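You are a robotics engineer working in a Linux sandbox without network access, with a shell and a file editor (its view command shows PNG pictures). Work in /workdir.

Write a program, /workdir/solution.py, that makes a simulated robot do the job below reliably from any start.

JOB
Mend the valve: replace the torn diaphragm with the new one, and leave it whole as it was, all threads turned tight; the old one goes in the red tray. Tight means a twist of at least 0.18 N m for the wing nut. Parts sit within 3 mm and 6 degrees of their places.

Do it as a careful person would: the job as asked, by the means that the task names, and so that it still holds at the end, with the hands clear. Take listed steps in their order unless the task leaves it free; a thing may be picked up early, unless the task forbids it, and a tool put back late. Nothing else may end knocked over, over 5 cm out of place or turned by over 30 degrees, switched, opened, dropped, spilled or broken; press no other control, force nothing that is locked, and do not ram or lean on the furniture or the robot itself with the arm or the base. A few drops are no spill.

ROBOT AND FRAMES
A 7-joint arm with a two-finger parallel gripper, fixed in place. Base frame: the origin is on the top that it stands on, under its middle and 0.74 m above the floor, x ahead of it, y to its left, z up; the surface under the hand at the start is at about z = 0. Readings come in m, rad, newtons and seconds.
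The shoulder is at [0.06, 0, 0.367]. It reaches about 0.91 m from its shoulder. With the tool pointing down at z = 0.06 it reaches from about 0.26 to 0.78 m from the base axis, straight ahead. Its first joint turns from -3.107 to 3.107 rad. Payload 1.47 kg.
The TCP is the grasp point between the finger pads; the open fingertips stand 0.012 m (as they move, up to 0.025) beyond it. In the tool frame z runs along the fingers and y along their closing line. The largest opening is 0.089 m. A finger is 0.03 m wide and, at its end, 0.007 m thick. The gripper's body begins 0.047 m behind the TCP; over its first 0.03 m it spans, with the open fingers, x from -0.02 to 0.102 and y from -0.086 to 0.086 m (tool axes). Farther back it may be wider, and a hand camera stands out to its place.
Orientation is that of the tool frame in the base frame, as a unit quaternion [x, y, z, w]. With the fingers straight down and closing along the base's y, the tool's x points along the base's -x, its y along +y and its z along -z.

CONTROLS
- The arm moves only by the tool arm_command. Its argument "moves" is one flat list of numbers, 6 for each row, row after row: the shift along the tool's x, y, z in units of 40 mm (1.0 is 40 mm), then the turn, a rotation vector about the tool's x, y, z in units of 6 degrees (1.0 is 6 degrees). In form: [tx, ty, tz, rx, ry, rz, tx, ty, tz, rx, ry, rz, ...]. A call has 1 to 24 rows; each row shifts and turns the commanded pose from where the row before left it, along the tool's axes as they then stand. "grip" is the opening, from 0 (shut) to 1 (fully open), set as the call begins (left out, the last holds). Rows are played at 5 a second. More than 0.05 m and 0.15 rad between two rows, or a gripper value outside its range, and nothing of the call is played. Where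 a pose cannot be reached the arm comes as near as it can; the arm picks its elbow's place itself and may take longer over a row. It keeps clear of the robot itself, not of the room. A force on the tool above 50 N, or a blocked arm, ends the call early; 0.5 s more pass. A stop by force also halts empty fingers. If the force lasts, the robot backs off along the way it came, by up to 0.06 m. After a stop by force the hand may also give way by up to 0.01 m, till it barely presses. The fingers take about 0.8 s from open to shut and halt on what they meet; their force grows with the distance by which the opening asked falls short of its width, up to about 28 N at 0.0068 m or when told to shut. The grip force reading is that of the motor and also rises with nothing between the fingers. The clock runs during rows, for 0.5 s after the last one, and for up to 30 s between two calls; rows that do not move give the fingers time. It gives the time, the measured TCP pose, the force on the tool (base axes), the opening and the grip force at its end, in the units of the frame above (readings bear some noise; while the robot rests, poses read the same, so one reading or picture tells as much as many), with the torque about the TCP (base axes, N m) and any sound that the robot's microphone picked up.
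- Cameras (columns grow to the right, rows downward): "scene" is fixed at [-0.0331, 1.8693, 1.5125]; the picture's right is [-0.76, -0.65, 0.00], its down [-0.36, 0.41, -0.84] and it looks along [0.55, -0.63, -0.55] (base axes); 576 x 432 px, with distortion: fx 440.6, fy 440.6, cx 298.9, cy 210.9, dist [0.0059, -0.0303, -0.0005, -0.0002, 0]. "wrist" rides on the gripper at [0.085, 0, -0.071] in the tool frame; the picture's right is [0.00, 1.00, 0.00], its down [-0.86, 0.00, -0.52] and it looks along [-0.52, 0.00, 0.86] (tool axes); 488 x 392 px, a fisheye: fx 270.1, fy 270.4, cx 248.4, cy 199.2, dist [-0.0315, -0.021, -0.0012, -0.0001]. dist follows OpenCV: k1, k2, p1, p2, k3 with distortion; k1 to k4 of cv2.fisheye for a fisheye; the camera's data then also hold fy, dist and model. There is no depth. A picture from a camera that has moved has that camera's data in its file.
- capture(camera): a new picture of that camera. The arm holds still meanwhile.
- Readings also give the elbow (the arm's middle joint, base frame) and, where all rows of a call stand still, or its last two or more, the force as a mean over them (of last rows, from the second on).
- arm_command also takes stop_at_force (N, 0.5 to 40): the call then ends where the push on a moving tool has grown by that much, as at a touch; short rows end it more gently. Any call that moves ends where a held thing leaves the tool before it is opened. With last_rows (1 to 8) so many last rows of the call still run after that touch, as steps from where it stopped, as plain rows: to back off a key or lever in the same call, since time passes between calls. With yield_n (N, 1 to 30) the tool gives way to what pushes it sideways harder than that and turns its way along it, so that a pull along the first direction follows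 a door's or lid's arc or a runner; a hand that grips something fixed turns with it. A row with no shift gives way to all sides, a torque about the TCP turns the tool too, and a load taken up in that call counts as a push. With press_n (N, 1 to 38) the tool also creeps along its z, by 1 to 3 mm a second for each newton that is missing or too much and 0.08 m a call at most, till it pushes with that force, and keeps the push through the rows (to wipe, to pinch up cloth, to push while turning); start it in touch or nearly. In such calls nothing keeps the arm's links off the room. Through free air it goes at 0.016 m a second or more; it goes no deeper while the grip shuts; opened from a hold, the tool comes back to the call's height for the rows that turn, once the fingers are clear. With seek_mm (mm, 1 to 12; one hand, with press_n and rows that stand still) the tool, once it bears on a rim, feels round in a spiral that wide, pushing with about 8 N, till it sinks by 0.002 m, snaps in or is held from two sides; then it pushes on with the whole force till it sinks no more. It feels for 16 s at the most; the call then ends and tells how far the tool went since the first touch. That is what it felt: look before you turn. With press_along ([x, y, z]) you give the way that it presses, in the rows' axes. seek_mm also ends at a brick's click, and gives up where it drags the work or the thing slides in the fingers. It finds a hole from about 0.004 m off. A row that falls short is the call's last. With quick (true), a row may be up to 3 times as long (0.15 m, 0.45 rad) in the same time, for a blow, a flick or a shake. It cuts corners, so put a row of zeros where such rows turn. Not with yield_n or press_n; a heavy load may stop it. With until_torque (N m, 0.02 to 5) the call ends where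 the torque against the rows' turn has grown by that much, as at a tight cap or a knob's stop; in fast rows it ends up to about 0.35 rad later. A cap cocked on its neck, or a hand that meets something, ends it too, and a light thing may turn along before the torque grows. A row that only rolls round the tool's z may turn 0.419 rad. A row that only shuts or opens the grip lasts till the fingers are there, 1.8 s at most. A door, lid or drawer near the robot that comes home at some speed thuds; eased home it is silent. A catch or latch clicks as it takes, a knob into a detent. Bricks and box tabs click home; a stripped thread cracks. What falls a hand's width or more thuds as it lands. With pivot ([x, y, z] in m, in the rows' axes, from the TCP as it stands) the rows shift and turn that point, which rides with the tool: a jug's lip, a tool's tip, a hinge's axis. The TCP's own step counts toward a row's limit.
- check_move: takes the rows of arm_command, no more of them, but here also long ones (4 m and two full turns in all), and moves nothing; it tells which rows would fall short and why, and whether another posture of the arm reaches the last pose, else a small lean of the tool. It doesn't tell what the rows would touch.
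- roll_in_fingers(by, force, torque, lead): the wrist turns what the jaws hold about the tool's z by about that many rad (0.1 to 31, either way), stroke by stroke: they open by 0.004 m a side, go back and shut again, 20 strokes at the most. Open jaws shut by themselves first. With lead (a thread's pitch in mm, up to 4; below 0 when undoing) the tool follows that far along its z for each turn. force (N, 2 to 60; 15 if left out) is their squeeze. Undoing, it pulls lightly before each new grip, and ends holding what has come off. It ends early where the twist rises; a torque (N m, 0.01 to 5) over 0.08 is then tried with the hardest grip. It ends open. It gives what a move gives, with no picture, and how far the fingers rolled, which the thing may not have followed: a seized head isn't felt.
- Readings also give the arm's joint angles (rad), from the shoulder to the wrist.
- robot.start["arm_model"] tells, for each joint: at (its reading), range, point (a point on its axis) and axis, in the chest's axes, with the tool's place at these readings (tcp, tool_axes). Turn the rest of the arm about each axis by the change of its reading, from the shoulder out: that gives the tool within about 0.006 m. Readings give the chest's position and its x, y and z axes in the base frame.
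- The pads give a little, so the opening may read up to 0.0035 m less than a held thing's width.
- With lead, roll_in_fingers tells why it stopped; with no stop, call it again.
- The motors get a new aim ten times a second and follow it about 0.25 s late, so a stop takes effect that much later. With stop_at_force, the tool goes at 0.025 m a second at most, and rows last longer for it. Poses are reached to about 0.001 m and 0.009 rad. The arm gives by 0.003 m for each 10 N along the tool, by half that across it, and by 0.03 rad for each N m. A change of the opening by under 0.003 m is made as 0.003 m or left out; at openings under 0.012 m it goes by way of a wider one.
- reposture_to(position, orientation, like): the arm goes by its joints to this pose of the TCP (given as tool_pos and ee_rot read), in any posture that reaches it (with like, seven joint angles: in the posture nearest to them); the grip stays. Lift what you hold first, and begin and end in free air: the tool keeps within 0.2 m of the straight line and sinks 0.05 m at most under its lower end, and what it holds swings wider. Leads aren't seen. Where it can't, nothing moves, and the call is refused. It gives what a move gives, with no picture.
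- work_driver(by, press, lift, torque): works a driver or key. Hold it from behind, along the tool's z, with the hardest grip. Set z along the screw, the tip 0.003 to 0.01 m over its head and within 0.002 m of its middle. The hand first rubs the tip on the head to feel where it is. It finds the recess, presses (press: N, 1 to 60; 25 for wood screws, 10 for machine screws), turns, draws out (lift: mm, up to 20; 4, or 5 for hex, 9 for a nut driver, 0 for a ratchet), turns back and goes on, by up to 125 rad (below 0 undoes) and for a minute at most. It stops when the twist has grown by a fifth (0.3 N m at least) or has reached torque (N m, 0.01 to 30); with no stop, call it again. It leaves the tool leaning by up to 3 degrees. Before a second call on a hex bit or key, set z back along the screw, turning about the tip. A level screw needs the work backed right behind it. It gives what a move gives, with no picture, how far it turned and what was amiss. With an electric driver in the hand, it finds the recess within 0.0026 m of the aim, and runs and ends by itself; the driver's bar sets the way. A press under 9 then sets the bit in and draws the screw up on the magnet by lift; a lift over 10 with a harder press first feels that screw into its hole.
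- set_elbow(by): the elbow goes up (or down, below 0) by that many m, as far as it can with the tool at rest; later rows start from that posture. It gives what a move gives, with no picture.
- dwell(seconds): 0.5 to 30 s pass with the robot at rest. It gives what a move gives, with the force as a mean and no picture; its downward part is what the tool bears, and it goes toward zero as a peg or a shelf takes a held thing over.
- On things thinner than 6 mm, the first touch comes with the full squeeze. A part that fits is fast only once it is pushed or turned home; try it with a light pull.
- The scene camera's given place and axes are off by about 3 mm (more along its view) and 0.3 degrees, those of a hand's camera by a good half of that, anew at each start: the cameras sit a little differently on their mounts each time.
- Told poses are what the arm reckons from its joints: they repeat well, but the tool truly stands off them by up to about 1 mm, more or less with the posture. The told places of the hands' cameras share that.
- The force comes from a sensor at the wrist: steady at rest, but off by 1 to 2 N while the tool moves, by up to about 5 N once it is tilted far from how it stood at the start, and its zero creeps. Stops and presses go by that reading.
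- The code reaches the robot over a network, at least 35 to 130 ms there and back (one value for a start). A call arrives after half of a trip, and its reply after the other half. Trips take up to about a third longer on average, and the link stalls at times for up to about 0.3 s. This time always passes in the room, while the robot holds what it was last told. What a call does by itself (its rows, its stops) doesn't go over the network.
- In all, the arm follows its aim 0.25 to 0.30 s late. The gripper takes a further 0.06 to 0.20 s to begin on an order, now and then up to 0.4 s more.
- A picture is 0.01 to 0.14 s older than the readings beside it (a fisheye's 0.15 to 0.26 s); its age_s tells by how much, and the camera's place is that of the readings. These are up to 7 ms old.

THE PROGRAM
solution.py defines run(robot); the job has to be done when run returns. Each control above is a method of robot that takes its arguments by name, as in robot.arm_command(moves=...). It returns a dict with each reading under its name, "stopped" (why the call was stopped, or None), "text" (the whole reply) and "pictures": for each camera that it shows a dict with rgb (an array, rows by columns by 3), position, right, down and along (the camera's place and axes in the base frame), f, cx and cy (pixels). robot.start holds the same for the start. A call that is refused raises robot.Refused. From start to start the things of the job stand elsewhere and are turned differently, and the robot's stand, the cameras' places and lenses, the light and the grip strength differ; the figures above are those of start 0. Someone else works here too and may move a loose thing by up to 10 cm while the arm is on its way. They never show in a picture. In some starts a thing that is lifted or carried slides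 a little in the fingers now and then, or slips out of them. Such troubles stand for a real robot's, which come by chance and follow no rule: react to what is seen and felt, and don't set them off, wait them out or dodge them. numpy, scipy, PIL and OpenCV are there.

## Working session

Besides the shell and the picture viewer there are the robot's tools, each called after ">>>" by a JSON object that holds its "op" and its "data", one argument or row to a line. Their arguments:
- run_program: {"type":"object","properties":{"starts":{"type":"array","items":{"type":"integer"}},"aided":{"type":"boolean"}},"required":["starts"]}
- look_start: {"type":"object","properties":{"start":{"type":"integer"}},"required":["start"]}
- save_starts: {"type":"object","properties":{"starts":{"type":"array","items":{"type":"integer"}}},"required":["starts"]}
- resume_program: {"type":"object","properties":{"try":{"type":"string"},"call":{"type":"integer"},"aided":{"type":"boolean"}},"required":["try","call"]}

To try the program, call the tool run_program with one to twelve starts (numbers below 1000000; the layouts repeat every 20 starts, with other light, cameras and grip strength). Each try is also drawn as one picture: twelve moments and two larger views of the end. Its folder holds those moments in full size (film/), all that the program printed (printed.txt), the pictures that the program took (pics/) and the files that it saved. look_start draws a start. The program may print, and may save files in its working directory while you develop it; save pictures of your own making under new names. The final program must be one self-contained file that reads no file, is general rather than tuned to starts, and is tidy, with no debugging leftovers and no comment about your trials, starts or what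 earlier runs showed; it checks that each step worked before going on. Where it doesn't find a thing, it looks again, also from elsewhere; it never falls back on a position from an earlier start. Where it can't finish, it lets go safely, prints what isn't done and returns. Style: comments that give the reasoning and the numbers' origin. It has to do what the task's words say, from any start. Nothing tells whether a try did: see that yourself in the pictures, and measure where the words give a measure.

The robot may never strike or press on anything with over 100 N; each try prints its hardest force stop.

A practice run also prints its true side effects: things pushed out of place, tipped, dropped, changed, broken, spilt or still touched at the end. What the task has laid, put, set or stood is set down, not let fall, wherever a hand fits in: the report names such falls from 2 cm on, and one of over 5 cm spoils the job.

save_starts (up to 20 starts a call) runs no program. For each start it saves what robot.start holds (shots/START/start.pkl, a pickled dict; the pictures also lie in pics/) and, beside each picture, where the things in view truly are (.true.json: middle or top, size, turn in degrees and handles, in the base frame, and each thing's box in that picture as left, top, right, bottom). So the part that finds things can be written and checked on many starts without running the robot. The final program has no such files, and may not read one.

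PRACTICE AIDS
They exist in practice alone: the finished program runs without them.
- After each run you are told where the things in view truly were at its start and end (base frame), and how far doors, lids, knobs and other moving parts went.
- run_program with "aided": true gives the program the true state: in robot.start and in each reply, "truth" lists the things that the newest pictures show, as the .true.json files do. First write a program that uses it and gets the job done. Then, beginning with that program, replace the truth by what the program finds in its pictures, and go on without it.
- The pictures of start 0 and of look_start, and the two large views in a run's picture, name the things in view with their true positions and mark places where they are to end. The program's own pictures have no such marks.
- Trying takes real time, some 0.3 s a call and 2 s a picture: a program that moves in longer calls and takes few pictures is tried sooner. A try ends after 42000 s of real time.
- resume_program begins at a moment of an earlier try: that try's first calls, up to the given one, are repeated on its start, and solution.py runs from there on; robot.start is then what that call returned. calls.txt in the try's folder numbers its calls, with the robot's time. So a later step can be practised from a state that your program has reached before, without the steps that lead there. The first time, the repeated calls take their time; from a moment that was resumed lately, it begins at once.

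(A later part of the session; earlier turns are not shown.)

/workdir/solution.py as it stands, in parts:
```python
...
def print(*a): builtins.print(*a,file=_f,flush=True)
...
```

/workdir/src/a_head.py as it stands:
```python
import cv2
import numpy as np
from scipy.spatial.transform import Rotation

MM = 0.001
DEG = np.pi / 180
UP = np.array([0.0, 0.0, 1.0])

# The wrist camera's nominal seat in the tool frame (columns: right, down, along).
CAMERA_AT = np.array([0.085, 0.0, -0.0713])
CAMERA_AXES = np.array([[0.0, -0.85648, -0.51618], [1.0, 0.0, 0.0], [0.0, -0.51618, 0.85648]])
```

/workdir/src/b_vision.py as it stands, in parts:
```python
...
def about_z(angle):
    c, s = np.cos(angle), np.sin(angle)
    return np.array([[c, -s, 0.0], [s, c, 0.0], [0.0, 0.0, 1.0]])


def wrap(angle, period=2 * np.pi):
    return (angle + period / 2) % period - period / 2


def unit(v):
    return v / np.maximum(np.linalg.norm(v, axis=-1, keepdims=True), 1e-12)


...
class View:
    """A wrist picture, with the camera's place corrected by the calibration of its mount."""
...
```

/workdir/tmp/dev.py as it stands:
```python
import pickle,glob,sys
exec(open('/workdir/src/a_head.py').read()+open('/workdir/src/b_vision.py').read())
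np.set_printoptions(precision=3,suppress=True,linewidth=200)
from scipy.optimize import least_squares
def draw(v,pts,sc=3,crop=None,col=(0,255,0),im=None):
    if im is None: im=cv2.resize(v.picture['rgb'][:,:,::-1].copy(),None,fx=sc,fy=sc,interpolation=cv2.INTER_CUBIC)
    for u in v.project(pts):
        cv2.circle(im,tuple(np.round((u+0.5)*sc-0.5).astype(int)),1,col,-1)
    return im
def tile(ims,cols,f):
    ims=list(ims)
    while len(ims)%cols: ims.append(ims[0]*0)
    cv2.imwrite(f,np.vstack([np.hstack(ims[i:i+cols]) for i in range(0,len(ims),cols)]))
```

View /workdir/tmp/a.png

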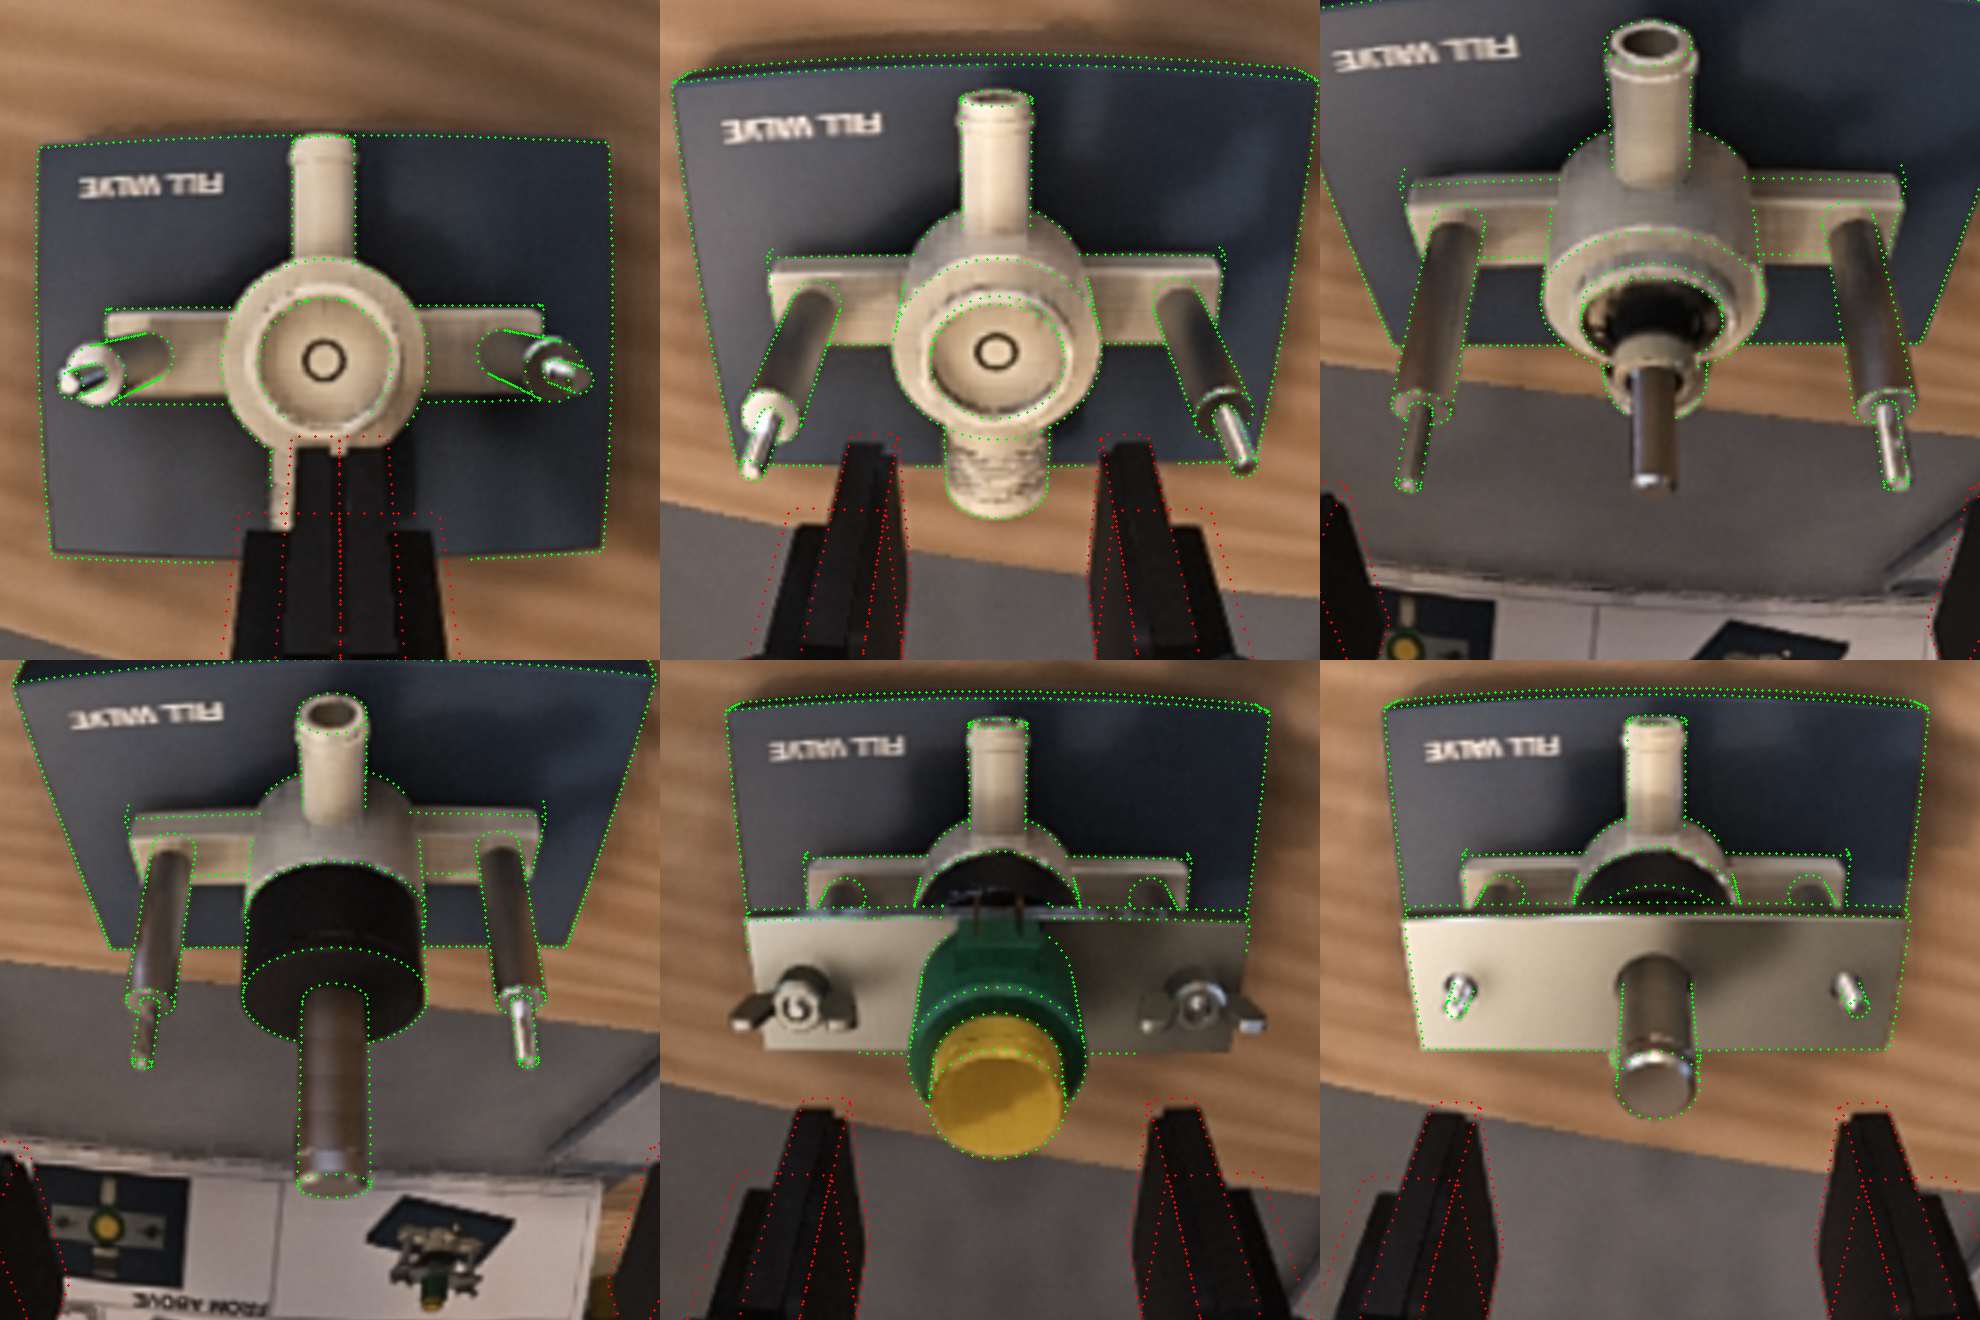

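```bash
cd /workdir
cat > src/c_arm.py <<'E'


# --------------------------------------------------------------------------
# The arm
# --------------------------------------------------------------------------

class Trouble(Exception):
    """A step that did not work."""


def pointing_down(yaw, lean=0.0):
    """Tool axes with the camera's side towards yaw; lean tips the fingers towards that side."""
    return about_z(yaw) @ np.diag([1.0, -1.0, -1.0]) @ Rotation.from_rotvec([0, lean, 0]).as_matrix()


def yaw_of(axes):
    return np.arctan2(axes[1, 0], axes[0, 0])


def bearing(point):
    """Direction of a point from the first joint's axis. With the camera turned that way the
    last joint is in the middle of its range of +-175 degrees."""
    return np.arctan2(point[1], point[0] - SHOULDER_X)


class Arm:
    """Turns poses in the base frame into rows. Rows count from the commanded pose, which the
    robot doesn't tell, so it is tracked here and pulled towards the measured one in free air."""

    def __init__(self, robot):
        self.robot, self.now = robot, robot.start
        self.aim, self.aim_axes = self.position, self.axes
        self.mount = np.zeros(6)

    @property
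    def position(self):
        return np.array(self.now['tool_pos'], float)

    @property
    def axes(self):
        return Rotation.from_quat(self.now['ee_rot']).as_matrix()

    @property
    def force(self):
        return np.array(self.now['force'], float)

    @property
    def gap(self):
        return self.now['finger_gap']

    def play(self, rows, opening=None, **options):
        if opening is not None:
            options['grip'] = float(np.clip(opening / FULL_OPENING, 0, 1))
        self.now = self.robot.arm_command(moves=[float(x) for row in rows for x in row], **options)
        return self.now['stopped']

    def rest(self, rows=3, opening=None):
        """Stand still, to let the fingers move or to get the force as a mean."""
        self.play([[0] * 6] * rows, opening)
        return self.force

    def move(self, position, axes=None, step=40 * MM, free=True, **options):
        """Go in a straight line, rolling the way that keeps the last joint in its range.
        Returns why the robot stopped short, or None."""
        position = np.array(position, float)
        axes = self.aim_axes if axes is None else axes
        start, start_axes = self.aim, self.aim_axes
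        here, there = bearing(start), bearing(position)
        roll = there + wrap(yaw_of(axes) - there) - here - wrap(yaw_of(start_axes) - here)
        if abs(wrap(yaw_of(axes) - yaw_of(start_axes))) < 20 * DEG:
            roll = wrap(roll)
        tilt = Rotation.from_matrix((about_z(roll) @ start_axes).T @ axes).as_rotvec()
        # A row may turn 0.15 rad, or 0.419 rad if it only rolls.
        turns = (abs(roll) + np.linalg.norm(tilt)) / 0.14
        count = max(1, int(np.ceil(max(np.linalg.norm(position - start) / step, turns))))
        stages = [about_z(roll * t) @ start_axes @ Rotation.from_rotvec(tilt * t).as_matrix()
                  for t in np.linspace(0, 1, count + 1)]
        rows = [[*(a.T @ (position - start) / count / ROW_SHIFT), *(Rotation.from_matrix(a.T @ b).as_rotvec() / ROW_TURN)]
                for a, b in zip(stages, stages[1:])]
        self.aim, self.aim_axes = position, axes
        for first in range(0, count, 24):
            stopped = self.play(rows[first:first + 24], **options)
            if stopped:
                way = unit(position - start)
                self.aim = start + way * (way @ (self.position - start))
                if 'line' not in stopped or turns > 0.1:
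                    self.aim, self.aim_axes = self.position, self.axes
                return stopped
        if free:
            # Poses scatter by up to 1 mm and 0.009 rad; more than that is a drift of the tracked pose.
            miss = self.position - self.aim
            twist = Rotation.from_matrix(self.aim_axes.T @ self.axes).as_rotvec()
            self.aim = self.aim + miss * (1.0 if np.linalg.norm(miss) > 1.8 * MM else 0.3)
            self.aim_axes = self.aim_axes @ Rotation.from_rotvec(
                twist * (1.0 if np.linalg.norm(twist) > 0.012 else 0.3)).as_matrix()
        return None

    def reposture(self, position, axes):
        """Go by the joints into the elbow-up posture."""
        roll = wrap(bearing(position) - yaw_of(axes))
        self.now = self.robot.reposture_to(
            position=[float(x) for x in position], orientation=Rotation.from_matrix(axes).as_quat().tolist(),
            like=[float(bearing(position)), 0.2, 0.0, 2.2, 0.0, 0.7, float(roll)])
        self.aim, self.aim_axes = np.array(position, float), axes

    def look(self):
        """A picture. It is up to 0.26 s old, which the 0.5 s of rest after each move covers."""
        self.now = {**self.now, **self.robot.capture(camera='wrist')}
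        return View(self.now['pictures']['wrist'], self.gap, self.mount)
E
cat >> src/a_head.py <<'E'
SHOULDER_X = 0.06
FULL_OPENING = 0.0888
ROW_SHIFT, ROW_TURN = 0.04, 6 * DEG
E
cat > tmp/devlog.py <<'E'


import pickle, builtins
_f=open('log.txt','w')
np.set_printoptions(precision=4,suppress=True,linewidth=220)
def log(*a): builtins.print(*a,file=_f,flush=True)
def st(a,t=''):
    l=a.now
    log(t,'t',l['time_s'],'p',l['tool_pos'],'yaw %.1f'%np.degrees(yaw_of(a.axes)),'F',l['force'],'M',l['moment'],'gap',l['finger_gap'],(l['stopped'] or '')[:60])
def snap(a,name):
    v=a.look(); pickle.dump(dict(pic=v.picture,gap=v.gap,truth=a.now.get('truth')),open(name+'.pkl','wb')); return v
def tru(a,name):
    return [t for t in a.now['truth'] if name in t['name']]
E
cat > tmp/m.py <<'E'
def run(robot):
    a=Arm(robot)
    a.move([*a.position[:2],max(a.position[2],0.34)])
    a.reposture([0.47,-0.08,0.34],pointing_down(0)); st(a,'survey'); log(a.now['joint angles']); snap(a,'s0')
    b=tru(a,'valve body')[0]; V=np.array([*b['centre'][:2],0]); psi=b['yaw']*DEG
    D=np.array([*tru(a,'new diaph')[0]['centre'][:2],0])
    a.move([0.47,0.1,0.34],pointing_down(0)); snap(a,'s1')
    az=bearing(V)
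    for i,(dy,back,z,lean) in enumerate([(-135,0.02,0.16,0),(-45,0.02,0.16,0),(45,0.02,0.16,0),(135,0.02,0.16,0),(90,0.06,0.20,0),(0,0.06,0.20,0),(-90,0.06,0.2,0),(-90,-0.03,0.16,-0.45),(0,0.04,0.15,0.4)]):
        R=pointing_down(az+dy*DEG,lean); a.move(V+UP*z-back*about_z(az+dy*DEG)[:,0],R); snap(a,'k%d'%i)
    log(a.now['joint angles'])
    R=pointing_down(az)
    a.move(V+UP*0.15,R,opening=0); a.move(V+UP*0.135,step=0.0015,stop_at_force=3); st(a,'captop')
    a.move(V+UP*0.155,R); a.rest(3,0.044); a.move(V+UP*0.1325,R); a.rest(4,0); st(a,'grip')
    for k in range(8):
        a.move(a.aim+UP*0.0008,free=False); st(a,'pull')
    a.move(V+UP*0.13,step=0.001,stop_at_force=12,free=False); st(a,'push'); log(a.now['text'].split('\n')[-2:])
    a.rest(3,0.044); a.move(V+UP*0.2,R)
    for dy in [0,90,-90,170]:
        R=pointing_down(bearing(D)+dy*DEG)
        rows=[[*(a.aim_axes.T@(D+UP*0.15-a.aim)/0.04),*(Rotation.from_matrix(a.aim_axes.T@R).as_rotvec()/ROW_TURN)],[0,0,0.113/0.04,0,0,0]]
        r=robot.check_move(moves=[float(x) for q in rows for x in q]); log(dy,r['text'])
E
cat src/[abc]_*.py tmp/devlog.py tmp/m.py > solution.py
```

```text
(no output)
```

>>> {"op": "run_program", "data": {
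  "starts": [7,14,13,3,0,16],
  "aided": true
}}

```text
start 7: the program ran to its end; ended at 60 s after 44 calls; force stops 0; side effects: none; picture: runs/015_start7/film.png
truly, at the start (base frame, m): fill valve body middle [0.355, -0.064, 0.043], turned -121.0 degrees; new diaphragm middle [0.187, -0.079, 0.013], turned 175.0 degrees; valve bonnet middle [0.355, -0.064, 0.079], turned -121.0 degrees; clamp bracket middle [0.355, -0.064, 0.072], turned -121.0 degrees; solenoid coil middle [0.351, -0.062, 0.09], turned -121.0 degrees; wing nut middle [0.377, -0.027, 0.083], turned -121.0 degrees; wing nut middle [0.333, -0.101, 0.083], turned -121.0 degrees; coil cap middle [0.355, -0.064, 0.112], turned -121.0 degrees; scrap top [0.14, -0.265, 0.004], turned 180.0 degrees; white spares tray middle [0.187, -0.079, 0.006], turned 175.0 degrees; grey work tray middle [0.63, -0.21, 0.008], turned 180.0 degrees
truly, at the end (base frame, m): fill valve body middle [0.355, -0.064, 0.043], turned -121.0 degrees; new diaphragm middle [0.187, -0.079, 0.013], turned 175.0 degrees; valve bonnet middle [0.355, -0.064, 0.079], turned -121.0 degrees; clamp bracket middle [0.355, -0.064, 0.072], turned -121.0 degrees; solenoid coil middle [0.351, -0.062, 0.09], turned -121.0 degrees; wing nut middle [0.377, -0.027, 0.083], turned -121.0 degrees; wing nut middle [0.333, -0.101, 0.083], turned -121.0 degrees; coil cap middle [0.356, -0.064, 0.113], turned -121.0 degrees; scrap top [0.14, -0.265, 0.004], turned 180.0 degrees; white spares tray middle [0.187, -0.079, 0.006], turned 175.0 degrees; red tray middle [0.14, -0.265, 0.013], turned 180.0 degrees; grey work tray middle [0.63, -0.21, 0.008], turned 180.0 degrees; dishwasher sump middle [0.41, 0.01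, -0.157], turned 0.0 degrees; valve leaflet middle [0.406, -0.48, 0.133], turned 178.0 degrees

start 14: the program ran to its end; ended at 58 s after 44 calls; force stops 0; side effects: none; picture: runs/015_start14/film.png
truly, at the start (base frame, m): fill valve body middle [0.357, -0.155, 0.043], turned 130.0 degrees; new diaphragm middle [0.177, -0.127, 0.013], turned 165.0 degrees; clamp bracket middle [0.357, -0.155, 0.072], turned 130.0 degrees; solenoid coil middle [0.361, -0.152, 0.09], turned 130.0 degrees; wing nut middle [0.384, -0.188, 0.083], turned 130.0 degrees; wing nut middle [0.329, -0.122, 0.083], turned 130.0 degrees; coil cap middle [0.357, -0.155, 0.112], turned 130.0 degrees; scrap top [0.14, -0.265, 0.004], turned 180.0 degrees; grey work tray middle [0.649, -0.21, 0.008], turned -180.0 degrees; white spares tray middle [0.177, -0.127, 0.006], turned 165.0 degrees
truly, at the end (base frame, m): fill valve body middle [0.357, -0.155, 0.043], turned 130.0 degrees; new diaphragm middle [0.177, -0.127, 0.013], turned 165.0 degrees; valve bonnet middle [0.357, -0.155, 0.079], turned 130.0 degrees; clamp bracket middle [0.357, -0.155, 0.072], turned 130.0 degrees; solenoid coil middle [0.361, -0.152, 0.09], turned 130.0 degrees; wing nut middle [0.384, -0.188, 0.083], turned 130.0 degrees; wing nut middle [0.329, -0.122, 0.083], turned 130.0 degrees; coil cap middle [0.357, -0.155, 0.113], turned 130.0 degrees; scrap top [0.14, -0.265, 0.004], turned 180.0 degrees; white spares tray middle [0.177, -0.127, 0.006], turned 165.0 degrees; red tray middle [0.14, -0.265, 0.013], turned 180.0 degrees; valve leaflet middle [0.385, -0.485, 0.133], turned -179.0 degrees; grey work tray middle [0.649, -0.21, 0.008], turned -180.0 degrees

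start 13: the program ran to its end; ended at 60 s after 44 calls; force stops 0; side effects: none; picture: runs/015_start13/film.png
truly, at the start (base frame, m): fill valve body middle [0.532, -0.25, 0.043], turned -155.0 degrees; new diaphragm middle [0.323, -0.145, 0.013], turned -148.0 degrees; valve bonnet middle [0.532, -0.25, 0.079], turned -155.0 degrees; clamp bracket middle [0.532, -0.25, 0.072], turned -155.0 degrees; solenoid coil middle [0.53, -0.245, 0.09], turned -155.0 degrees; wing nut middle [0.571, -0.231, 0.083], turned -155.0 degrees; wing nut middle [0.493, -0.268, 0.083], turned -155.0 degrees; coil cap middle [0.532, -0.25, 0.112], turned -155.0 degrees; scrap top [0.29, -0.315, 0.004], turned 180.0 degrees; white spares tray middle [0.323, -0.145, 0.006], turned -148.0 degrees
truly, at the end (base frame, m): fill valve body middle [0.532, -0.25, 0.043], turned -155.0 degrees; new diaphragm middle [0.323, -0.145, 0.013], turned -148.0 degrees; valve bonnet middle [0.532, -0.25, 0.079], turned -155.0 degrees; clamp bracket middle [0.532, -0.25, 0.072], turned -155.0 degrees; solenoid coil middle [0.53, -0.245, 0.09], turned -155.0 degrees; wing nut middle [0.571, -0.231, 0.083], turned -155.0 degrees; wing nut middle [0.493, -0.268, 0.083], turned -155.0 degrees; coil cap middle [0.532, -0.25, 0.113], turned -155.0 degrees; scrap top [0.29, -0.315, 0.004], turned 180.0 degrees; valve leaflet middle [0.526, -0.529, 0.133], turned 179.0 degrees; white spares tray middle [0.323, -0.145, 0.006], turned -148.0 degrees; red tray middle [0.29, -0.315, 0.013], turned 180.0 degrees; grey work tray middle [0.794, -0.253, 0.008], turned 178.0 degrees; dishwasher sump middle [0.56, -0.04, -0.157], turned 0.0 degrees

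start 3: the program ran to its end; ended at 55 s after 44 calls; force stops 0; side effects: none; picture: runs/015_start3/film.png
truly, at the start (base frame, m): fill valve body middle [0.449, -0.11, 0.043], turned 142.0 degrees; new diaphragm middle [0.223, -0.134, 0.013], turned -147.0 degrees; valve bonnet middle [0.449, -0.11, 0.079], turned 142.0 degrees; clamp bracket middle [0.449, -0.11, 0.072], turned 142.0 degrees; solenoid coil middle [0.452, -0.106, 0.09], turned 142.0 degrees; wing nut middle [0.483, -0.136, 0.083], turned 142.0 degrees; wing nut middle [0.415, -0.084, 0.083], turned 142.0 degrees; coil cap middle [0.449, -0.11, 0.112], turned 142.0 degrees; scrap top [0.189, -0.311, 0.004], turned 180.0 degrees; white spares tray middle [0.223, -0.134, 0.006], turned -147.0 degrees; red tray middle [0.189, -0.311, 0.013], turned 180.0 degrees; valve leaflet middle [0.462, -0.53, 0.133], turned 176.0 degrees; grey work tray middle [0.696, -0.249, 0.008], turned -179.0 degrees
truly, at the end (base frame, m): fill valve body middle [0.449, -0.11, 0.043], turned 142.0 degrees; new diaphragm middle [0.223, -0.134, 0.013], turned -147.0 degrees; valve bonnet middle [0.449, -0.11, 0.079], turned 142.0 degrees; clamp bracket middle [0.449, -0.11, 0.072], turned 142.0 degrees; solenoid coil middle [0.452, -0.106, 0.09], turned 142.0 degrees; wing nut middle [0.483, -0.136, 0.083], turned 142.0 degrees; wing nut middle [0.415, -0.084, 0.083], turned 142.0 degrees; coil cap middle [0.45, -0.11, 0.113], turned 143.0 degrees; scrap top [0.189, -0.311, 0.004], turned 180.0 degrees; white spares tray middle [0.223, -0.134, 0.006], turned -147.0 degrees; grey work tray middle [0.696, -0.249, 0.008], turned -179.0 degrees; dishwasher sump middle [0.46, -0.04,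 -0.157], turned 0.0 degrees; red tray middle [0.189, -0.311, 0.013], turned 180.0 degrees; valve leaflet middle [0.462, -0.53, 0.133], turned 176.0 degrees

start 0: the program ran to its end; ended at 57 s after 44 calls; force stops 0; side effects: none; picture: runs/015_start0/film.png
truly, at the start (base frame, m): fill valve body middle [0.546, -0.027, 0.043], turned 138.0 degrees; new diaphragm middle [0.331, -0.037, 0.013], turned 180.0 degrees; valve bonnet middle [0.546, -0.027, 0.079], turned 138.0 degrees; clamp bracket middle [0.546, -0.027, 0.072], turned 138.0 degrees; solenoid coil middle [0.549, -0.024, 0.09], turned 138.0 degrees; wing nut middle [0.578, -0.056, 0.083], turned 138.0 degrees; wing nut middle [0.514, 0.001, 0.083], turned 138.0 degrees; coil cap middle [0.546, -0.027, 0.112], turned 138.0 degrees; scrap top [0.29, -0.215, 0.004], turned 180.0 degrees; white spares tray middle [0.331, -0.037, 0.006], turned 180.0 degrees
truly, at the end (base frame, m): fill valve body middle [0.546, -0.027, 0.043], turned 138.0 degrees; new diaphragm middle [0.331, -0.037, 0.013], turned 180.0 degrees; valve bonnet middle [0.546, -0.027, 0.079], turned 138.0 degrees; clamp bracket middle [0.546, -0.027, 0.072], turned 138.0 degrees; solenoid coil middle [0.549, -0.024, 0.09], turned 138.0 degrees; wing nut middle [0.578, -0.056, 0.083], turned 138.0 degrees; wing nut middle [0.514, 0.001, 0.083], turned 138.0 degrees; coil cap middle [0.547, -0.027, 0.113], turned 138.0 degrees; scrap top [0.29, -0.215, 0.004], turned 180.0 degrees; white spares tray middle [0.331, -0.037, 0.006], turned 180.0 degrees; grey work tray middle [0.827, -0.163, 0.008], turned 178.0 degrees; red tray middle [0.29, -0.215, 0.013], turned 180.0 degrees; dishwasher sump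 middle [0.56, 0.06, -0.157], turned 0.0 degrees; valve leaflet middle [0.53, -0.43, 0.133], turned 180.0 degrees

start 16: the program ran to its end; ended at 61 s after 44 calls; force stops 0; side effects: none; picture: runs/015_start16/film.png
truly, at the start (base frame, m): fill valve body middle [0.394, -0.246, 0.043], turned 145.0 degrees; new diaphragm middle [0.219, -0.127, 0.013], turned 178.0 degrees; valve bonnet middle [0.394, -0.246, 0.079], turned 145.0 degrees; clamp bracket middle [0.394, -0.246, 0.072], turned 145.0 degrees; solenoid coil middle [0.397, -0.242, 0.09], turned 145.0 degrees; wing nut middle [0.429, -0.271, 0.083], turned 145.0 degrees; wing nut middle [0.359, -0.221, 0.083], turned 145.0 degrees; coil cap middle [0.394, -0.246, 0.112], turned 145.0 degrees; scrap top [0.19, -0.315, 0.004], turned 180.0 degrees; white spares tray middle [0.219, -0.127, 0.006], turned 178.0 degrees
truly, at the end (base frame, m): fill valve body middle [0.394, -0.246, 0.043], turned 145.0 degrees; new diaphragm middle [0.219, -0.127, 0.013], turned 178.0 degrees; valve bonnet middle [0.394, -0.246, 0.079], turned 144.0 degrees; clamp bracket middle [0.394, -0.246, 0.072], turned 145.0 degrees; solenoid coil middle [0.397, -0.242, 0.09], turned 145.0 degrees; wing nut middle [0.429, -0.271, 0.083], turned 145.0 degrees; wing nut middle [0.359, -0.221, 0.083], turned 145.0 degrees; coil cap middle [0.394, -0.246, 0.113], turned 145.0 degrees; scrap top [0.19, -0.315, 0.004], turned 180.0 degrees; white spares tray middle [0.219, -0.127, 0.006], turned 178.0 degrees; red tray middle [0.19, -0.315, 0.013], turned 180.0 degrees; valve leaflet middle [0.41, -0.534, 0.133], turned -179.0 degrees; grey work tray middle [0.74, -0.251, 0.008], turned -173.0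 degrees; dishwasher sump middle [0.46, -0.04, -0.157], turned 0.0 degrees
```

```bash
cd /workdir; for D in $(ls -d runs/* | tail -6); do echo $D; grep -v "^pull" $D/log.txt | cut -c1-330 | sed 's/ M \[.*gap/ gap/' | grep -v "^grip\|^survey\|^\[.chest"; grep "^pull" $D/log.txt | awk '{printf "%s%s ",$7,$13}'; echo; done
```

```text
runs/015_start0
[-0.164, -0.178, -0.026, 2.196, -0.009, 1.126, -0.185]
[-0.476, 0.188, 0.255, 2.583, -0.906, -0.03, 0.73]
captop t 37.7 p [0.5462, -0.0276, 0.1426] yaw -3.1 F [0.1, 0.1, 0.4] gap 0.0 stopped in row 8: the force on the tool changed by as much a
push t 53.1 p [0.5469, -0.0275, 0.1328] yaw -3.0 F [-2.5, 0.5, 8.9] gap 0.0237 
0 every row is in reach
90 every row is in reach
-90 every row is in reach
170 every row is in reach
0.132]-2.8] 0.1333]-0.1] 0.1341]-0.3] 0.1352]-0.3] 0.1361]-0.2] 0.1371]-0.2] 0.1369]-0.2] 0.138]-0.1] 
runs/015_start13
[-0.202, -0.176, 0.007, 2.194, 0.005, 1.126, -0.197]
[-0.78, 0.283, 0.195, 2.459, -0.56, 0.007, 0.443]
captop t 40.8 p [0.5319, -0.2504, 0.1422] yaw -27.9 F [-0.5, 0.2, 0.5] gap 0.0 stopped in row 7: the force on the tool changed by as much a
push t 56.5 p [0.5323, -0.25, 0.1335] yaw -27.9 F [-1.5, 0.7, 6.9] gap 0.0236 
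0 every row is in reach
90 every row is in reach
-90 every row is in reach
170 every row is in reach
0.1323]-0.2] 0.1323]-0.4] 0.1323]-3.0] 0.1323]-5.7] 0.1366]-0.5] 0.1369]-0.9] 0.1379]-0.1] 0.1389]-0.2] 
runs/015_start14
[-0.199, -0.18, 0.007, 2.196, 0.003, 1.124, -0.195]
[-0.606, -0.253, 0.037, 3.168, -0.234, -0.178, 0.148]
captop t 37.9 p [0.3582, -0.1555, 0.1424] yaw -27.3 F [-0.3, -0.2, 0.6] gap 0.0 stopped in row 7: the force on the tool changed by as much a
push t 54.1 p [0.3577, -0.1556, 0.1336] yaw -27.4 F [0.1, -0.3, 1.0] gap 0.0241 stopped in row 9: the force on the tool changed by as much a
0 would fall short: row 2 (row 2: the arm would meet the robot's body; short by 0.094 m and 0.0 rad; another posture of the arm reaches the last pose)
90 would fall short: row 2 (row 2: the arm would meet the robot's body; short by 0.094 m and 0.0 rad; no clear posture reaches the last pose from here; it does with the tool turned by [0.017, 0.262, 0.0] rad about the base axes)
-90 would fall short: row 2 (row 2: the arm would meet the robot's body; short by 0.094 m and 0.0 rad; no clear posture reaches the last pose from here; it does with the tool turned by [0.017, 0.262, 0.0] rad about the base axes)
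170 would fall short: row 1, 2 (row 1: the arm would meet the robot's body; short by 0.004 m and 0.052 rad; no clear posture reaches the last pose from here; it does with the tool turned by [0.052, 0.262, 0.0] rad about the base axes)
0.1324]-2.9] 0.1335]0.1] 0.1345]0.4] 0.1355]0.2] 0.1355]0.1] 0.1364]0.3] 0.1373]0.0] 0.1385]0.0] 
runs/015_start16
[-0.187, -0.182, -0.007, 2.199, 0.002, 1.122, -0.192]
[-1.145, 0.045, 0.241, 2.723, -1.442, -0.093, 1.19]
captop t 40.4 p [0.3941, -0.2457, 0.1424] yaw -36.4 F [0.0, 0.0, 0.5] gap 0.0 stopped in row 7: the force on the tool changed by as much a
push t 56.9 p [0.3945, -0.2461, 0.1335] yaw -36.4 F [-2.9, 1.2, 8.6] gap 0.024 
0 every row is in reach
90 every row is in reach
-90 would fall short: row 2 (row 2: the arm would meet the robot's body; short by 0.105 m and 0.0 rad; another posture of the arm reaches the last pose)
170 every row is in reach
0.1327]-3.1] 0.1327]-3.4] 0.1347]0.1] 0.1356]-0.1] 0.1367]0.1] 0.1377]-0.1] 0.1388]-0.2] 0.1387]0.0] 
runs/015_start3
[-0.23, -0.178, 0.035, 2.194, 0.007, 1.126, -0.202]
[-0.813, -0.042, 0.44, 2.925, -0.361, -0.15, 0.274]
captop t 37.0 p [0.4492, -0.1102, 0.1426] yaw -15.9 F [-0.4, 0.4, 1.1] gap 0.0 stopped in row 8: the force on the tool changed by as much a
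push t 51.0 p [0.4493, -0.1102, 0.1327] yaw -15.9 F [-3.0, 0.7, 7.4] gap 0.0236 
0 every row is in reach
90 every row is in reach
-90 every row is in reach
170 every row is in reach
0.1318]0.5] 0.1318]-1.6] 0.1352]0.0] 0.1353]-0.7] 0.1364]-0.7] 0.137]0.1] 0.1381]0.0] 0.1392]-0.1] 
runs/015_start7
[-0.18, -0.18, -0.01, 2.197, -0.005, 1.124, -0.182]
[-0.759, -0.332, 0.115, 3.168, -1.248, -0.209, 0.848]
captop t 40.9 p [0.3374, -0.0606, 0.1411] yaw -12.1 F [-1.1, 0.2, 2.6] gap 0.0 stopped in row 17: the force on the tool changed by as much 
push t 57.5 p [0.355, -0.0643, 0.1327] yaw -12.3 F [-0.5, 0.1, 1.4] gap 0.0235 stopped in row 9: the force on the tool changed by as much a
0 would fall short: row 1, 2 (row 1: joint 4 at its end (1 is at the shoulder); short by 0.028 m and 0.052 rad; another posture of the arm reaches the last pose)
90 would fall short: row 1, 2 (row 1: joint 4 at its end (1 is at the shoulder); short by 0.025 m and 0.175 rad; no clear posture reaches the last pose from here; it does with the tool turned by [0.279, 0.436, 0.0] rad about the base axes)
-90 would fall short: row 1, 2 (row 1: joint 2, 4 at its end (1 is at the shoulder); short by 0.021 m and 0.227 rad; no clear posture reaches the last pose from here; it does with the tool turned by [-0.122, 0.506, 0.0] rad about the base axes)
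170 would fall short: row 1, 2 (row 1: joint 2, 4 at its end (1 is at the shoulder); short by 0.019 m and 0.244 rad; no clear posture reaches the last pose from here; it does with the tool turned by [-0.035, 0.524, 0.0] rad about the base axes)
0.1317]-3.1] 0.1339]0.1] 0.1339]0.0] 0.1345]-0.1] 0.1356]0.1] 0.1368]-0.1] 0.1378]0.0] 0.1387]0.0] 
```

```bash
cd /workdir && ls && wc -l src/* tmp/*.py
```

```text
pics
runs
shots
solution.py
src
start0
tmp
   14 src/a_head.py
  206 src/b_vision.py
  109 src/c_arm.py
   10 tmp/chk.py
   13 tmp/dev.py
   13 tmp/devlog.py
   58 tmp/fitdims.py
   46 tmp/lib0.py
   93 tmp/lib1.py
   22 tmp/m.py
   12 tmp/mont.py
   15 tmp/ov.py
  611 total
```

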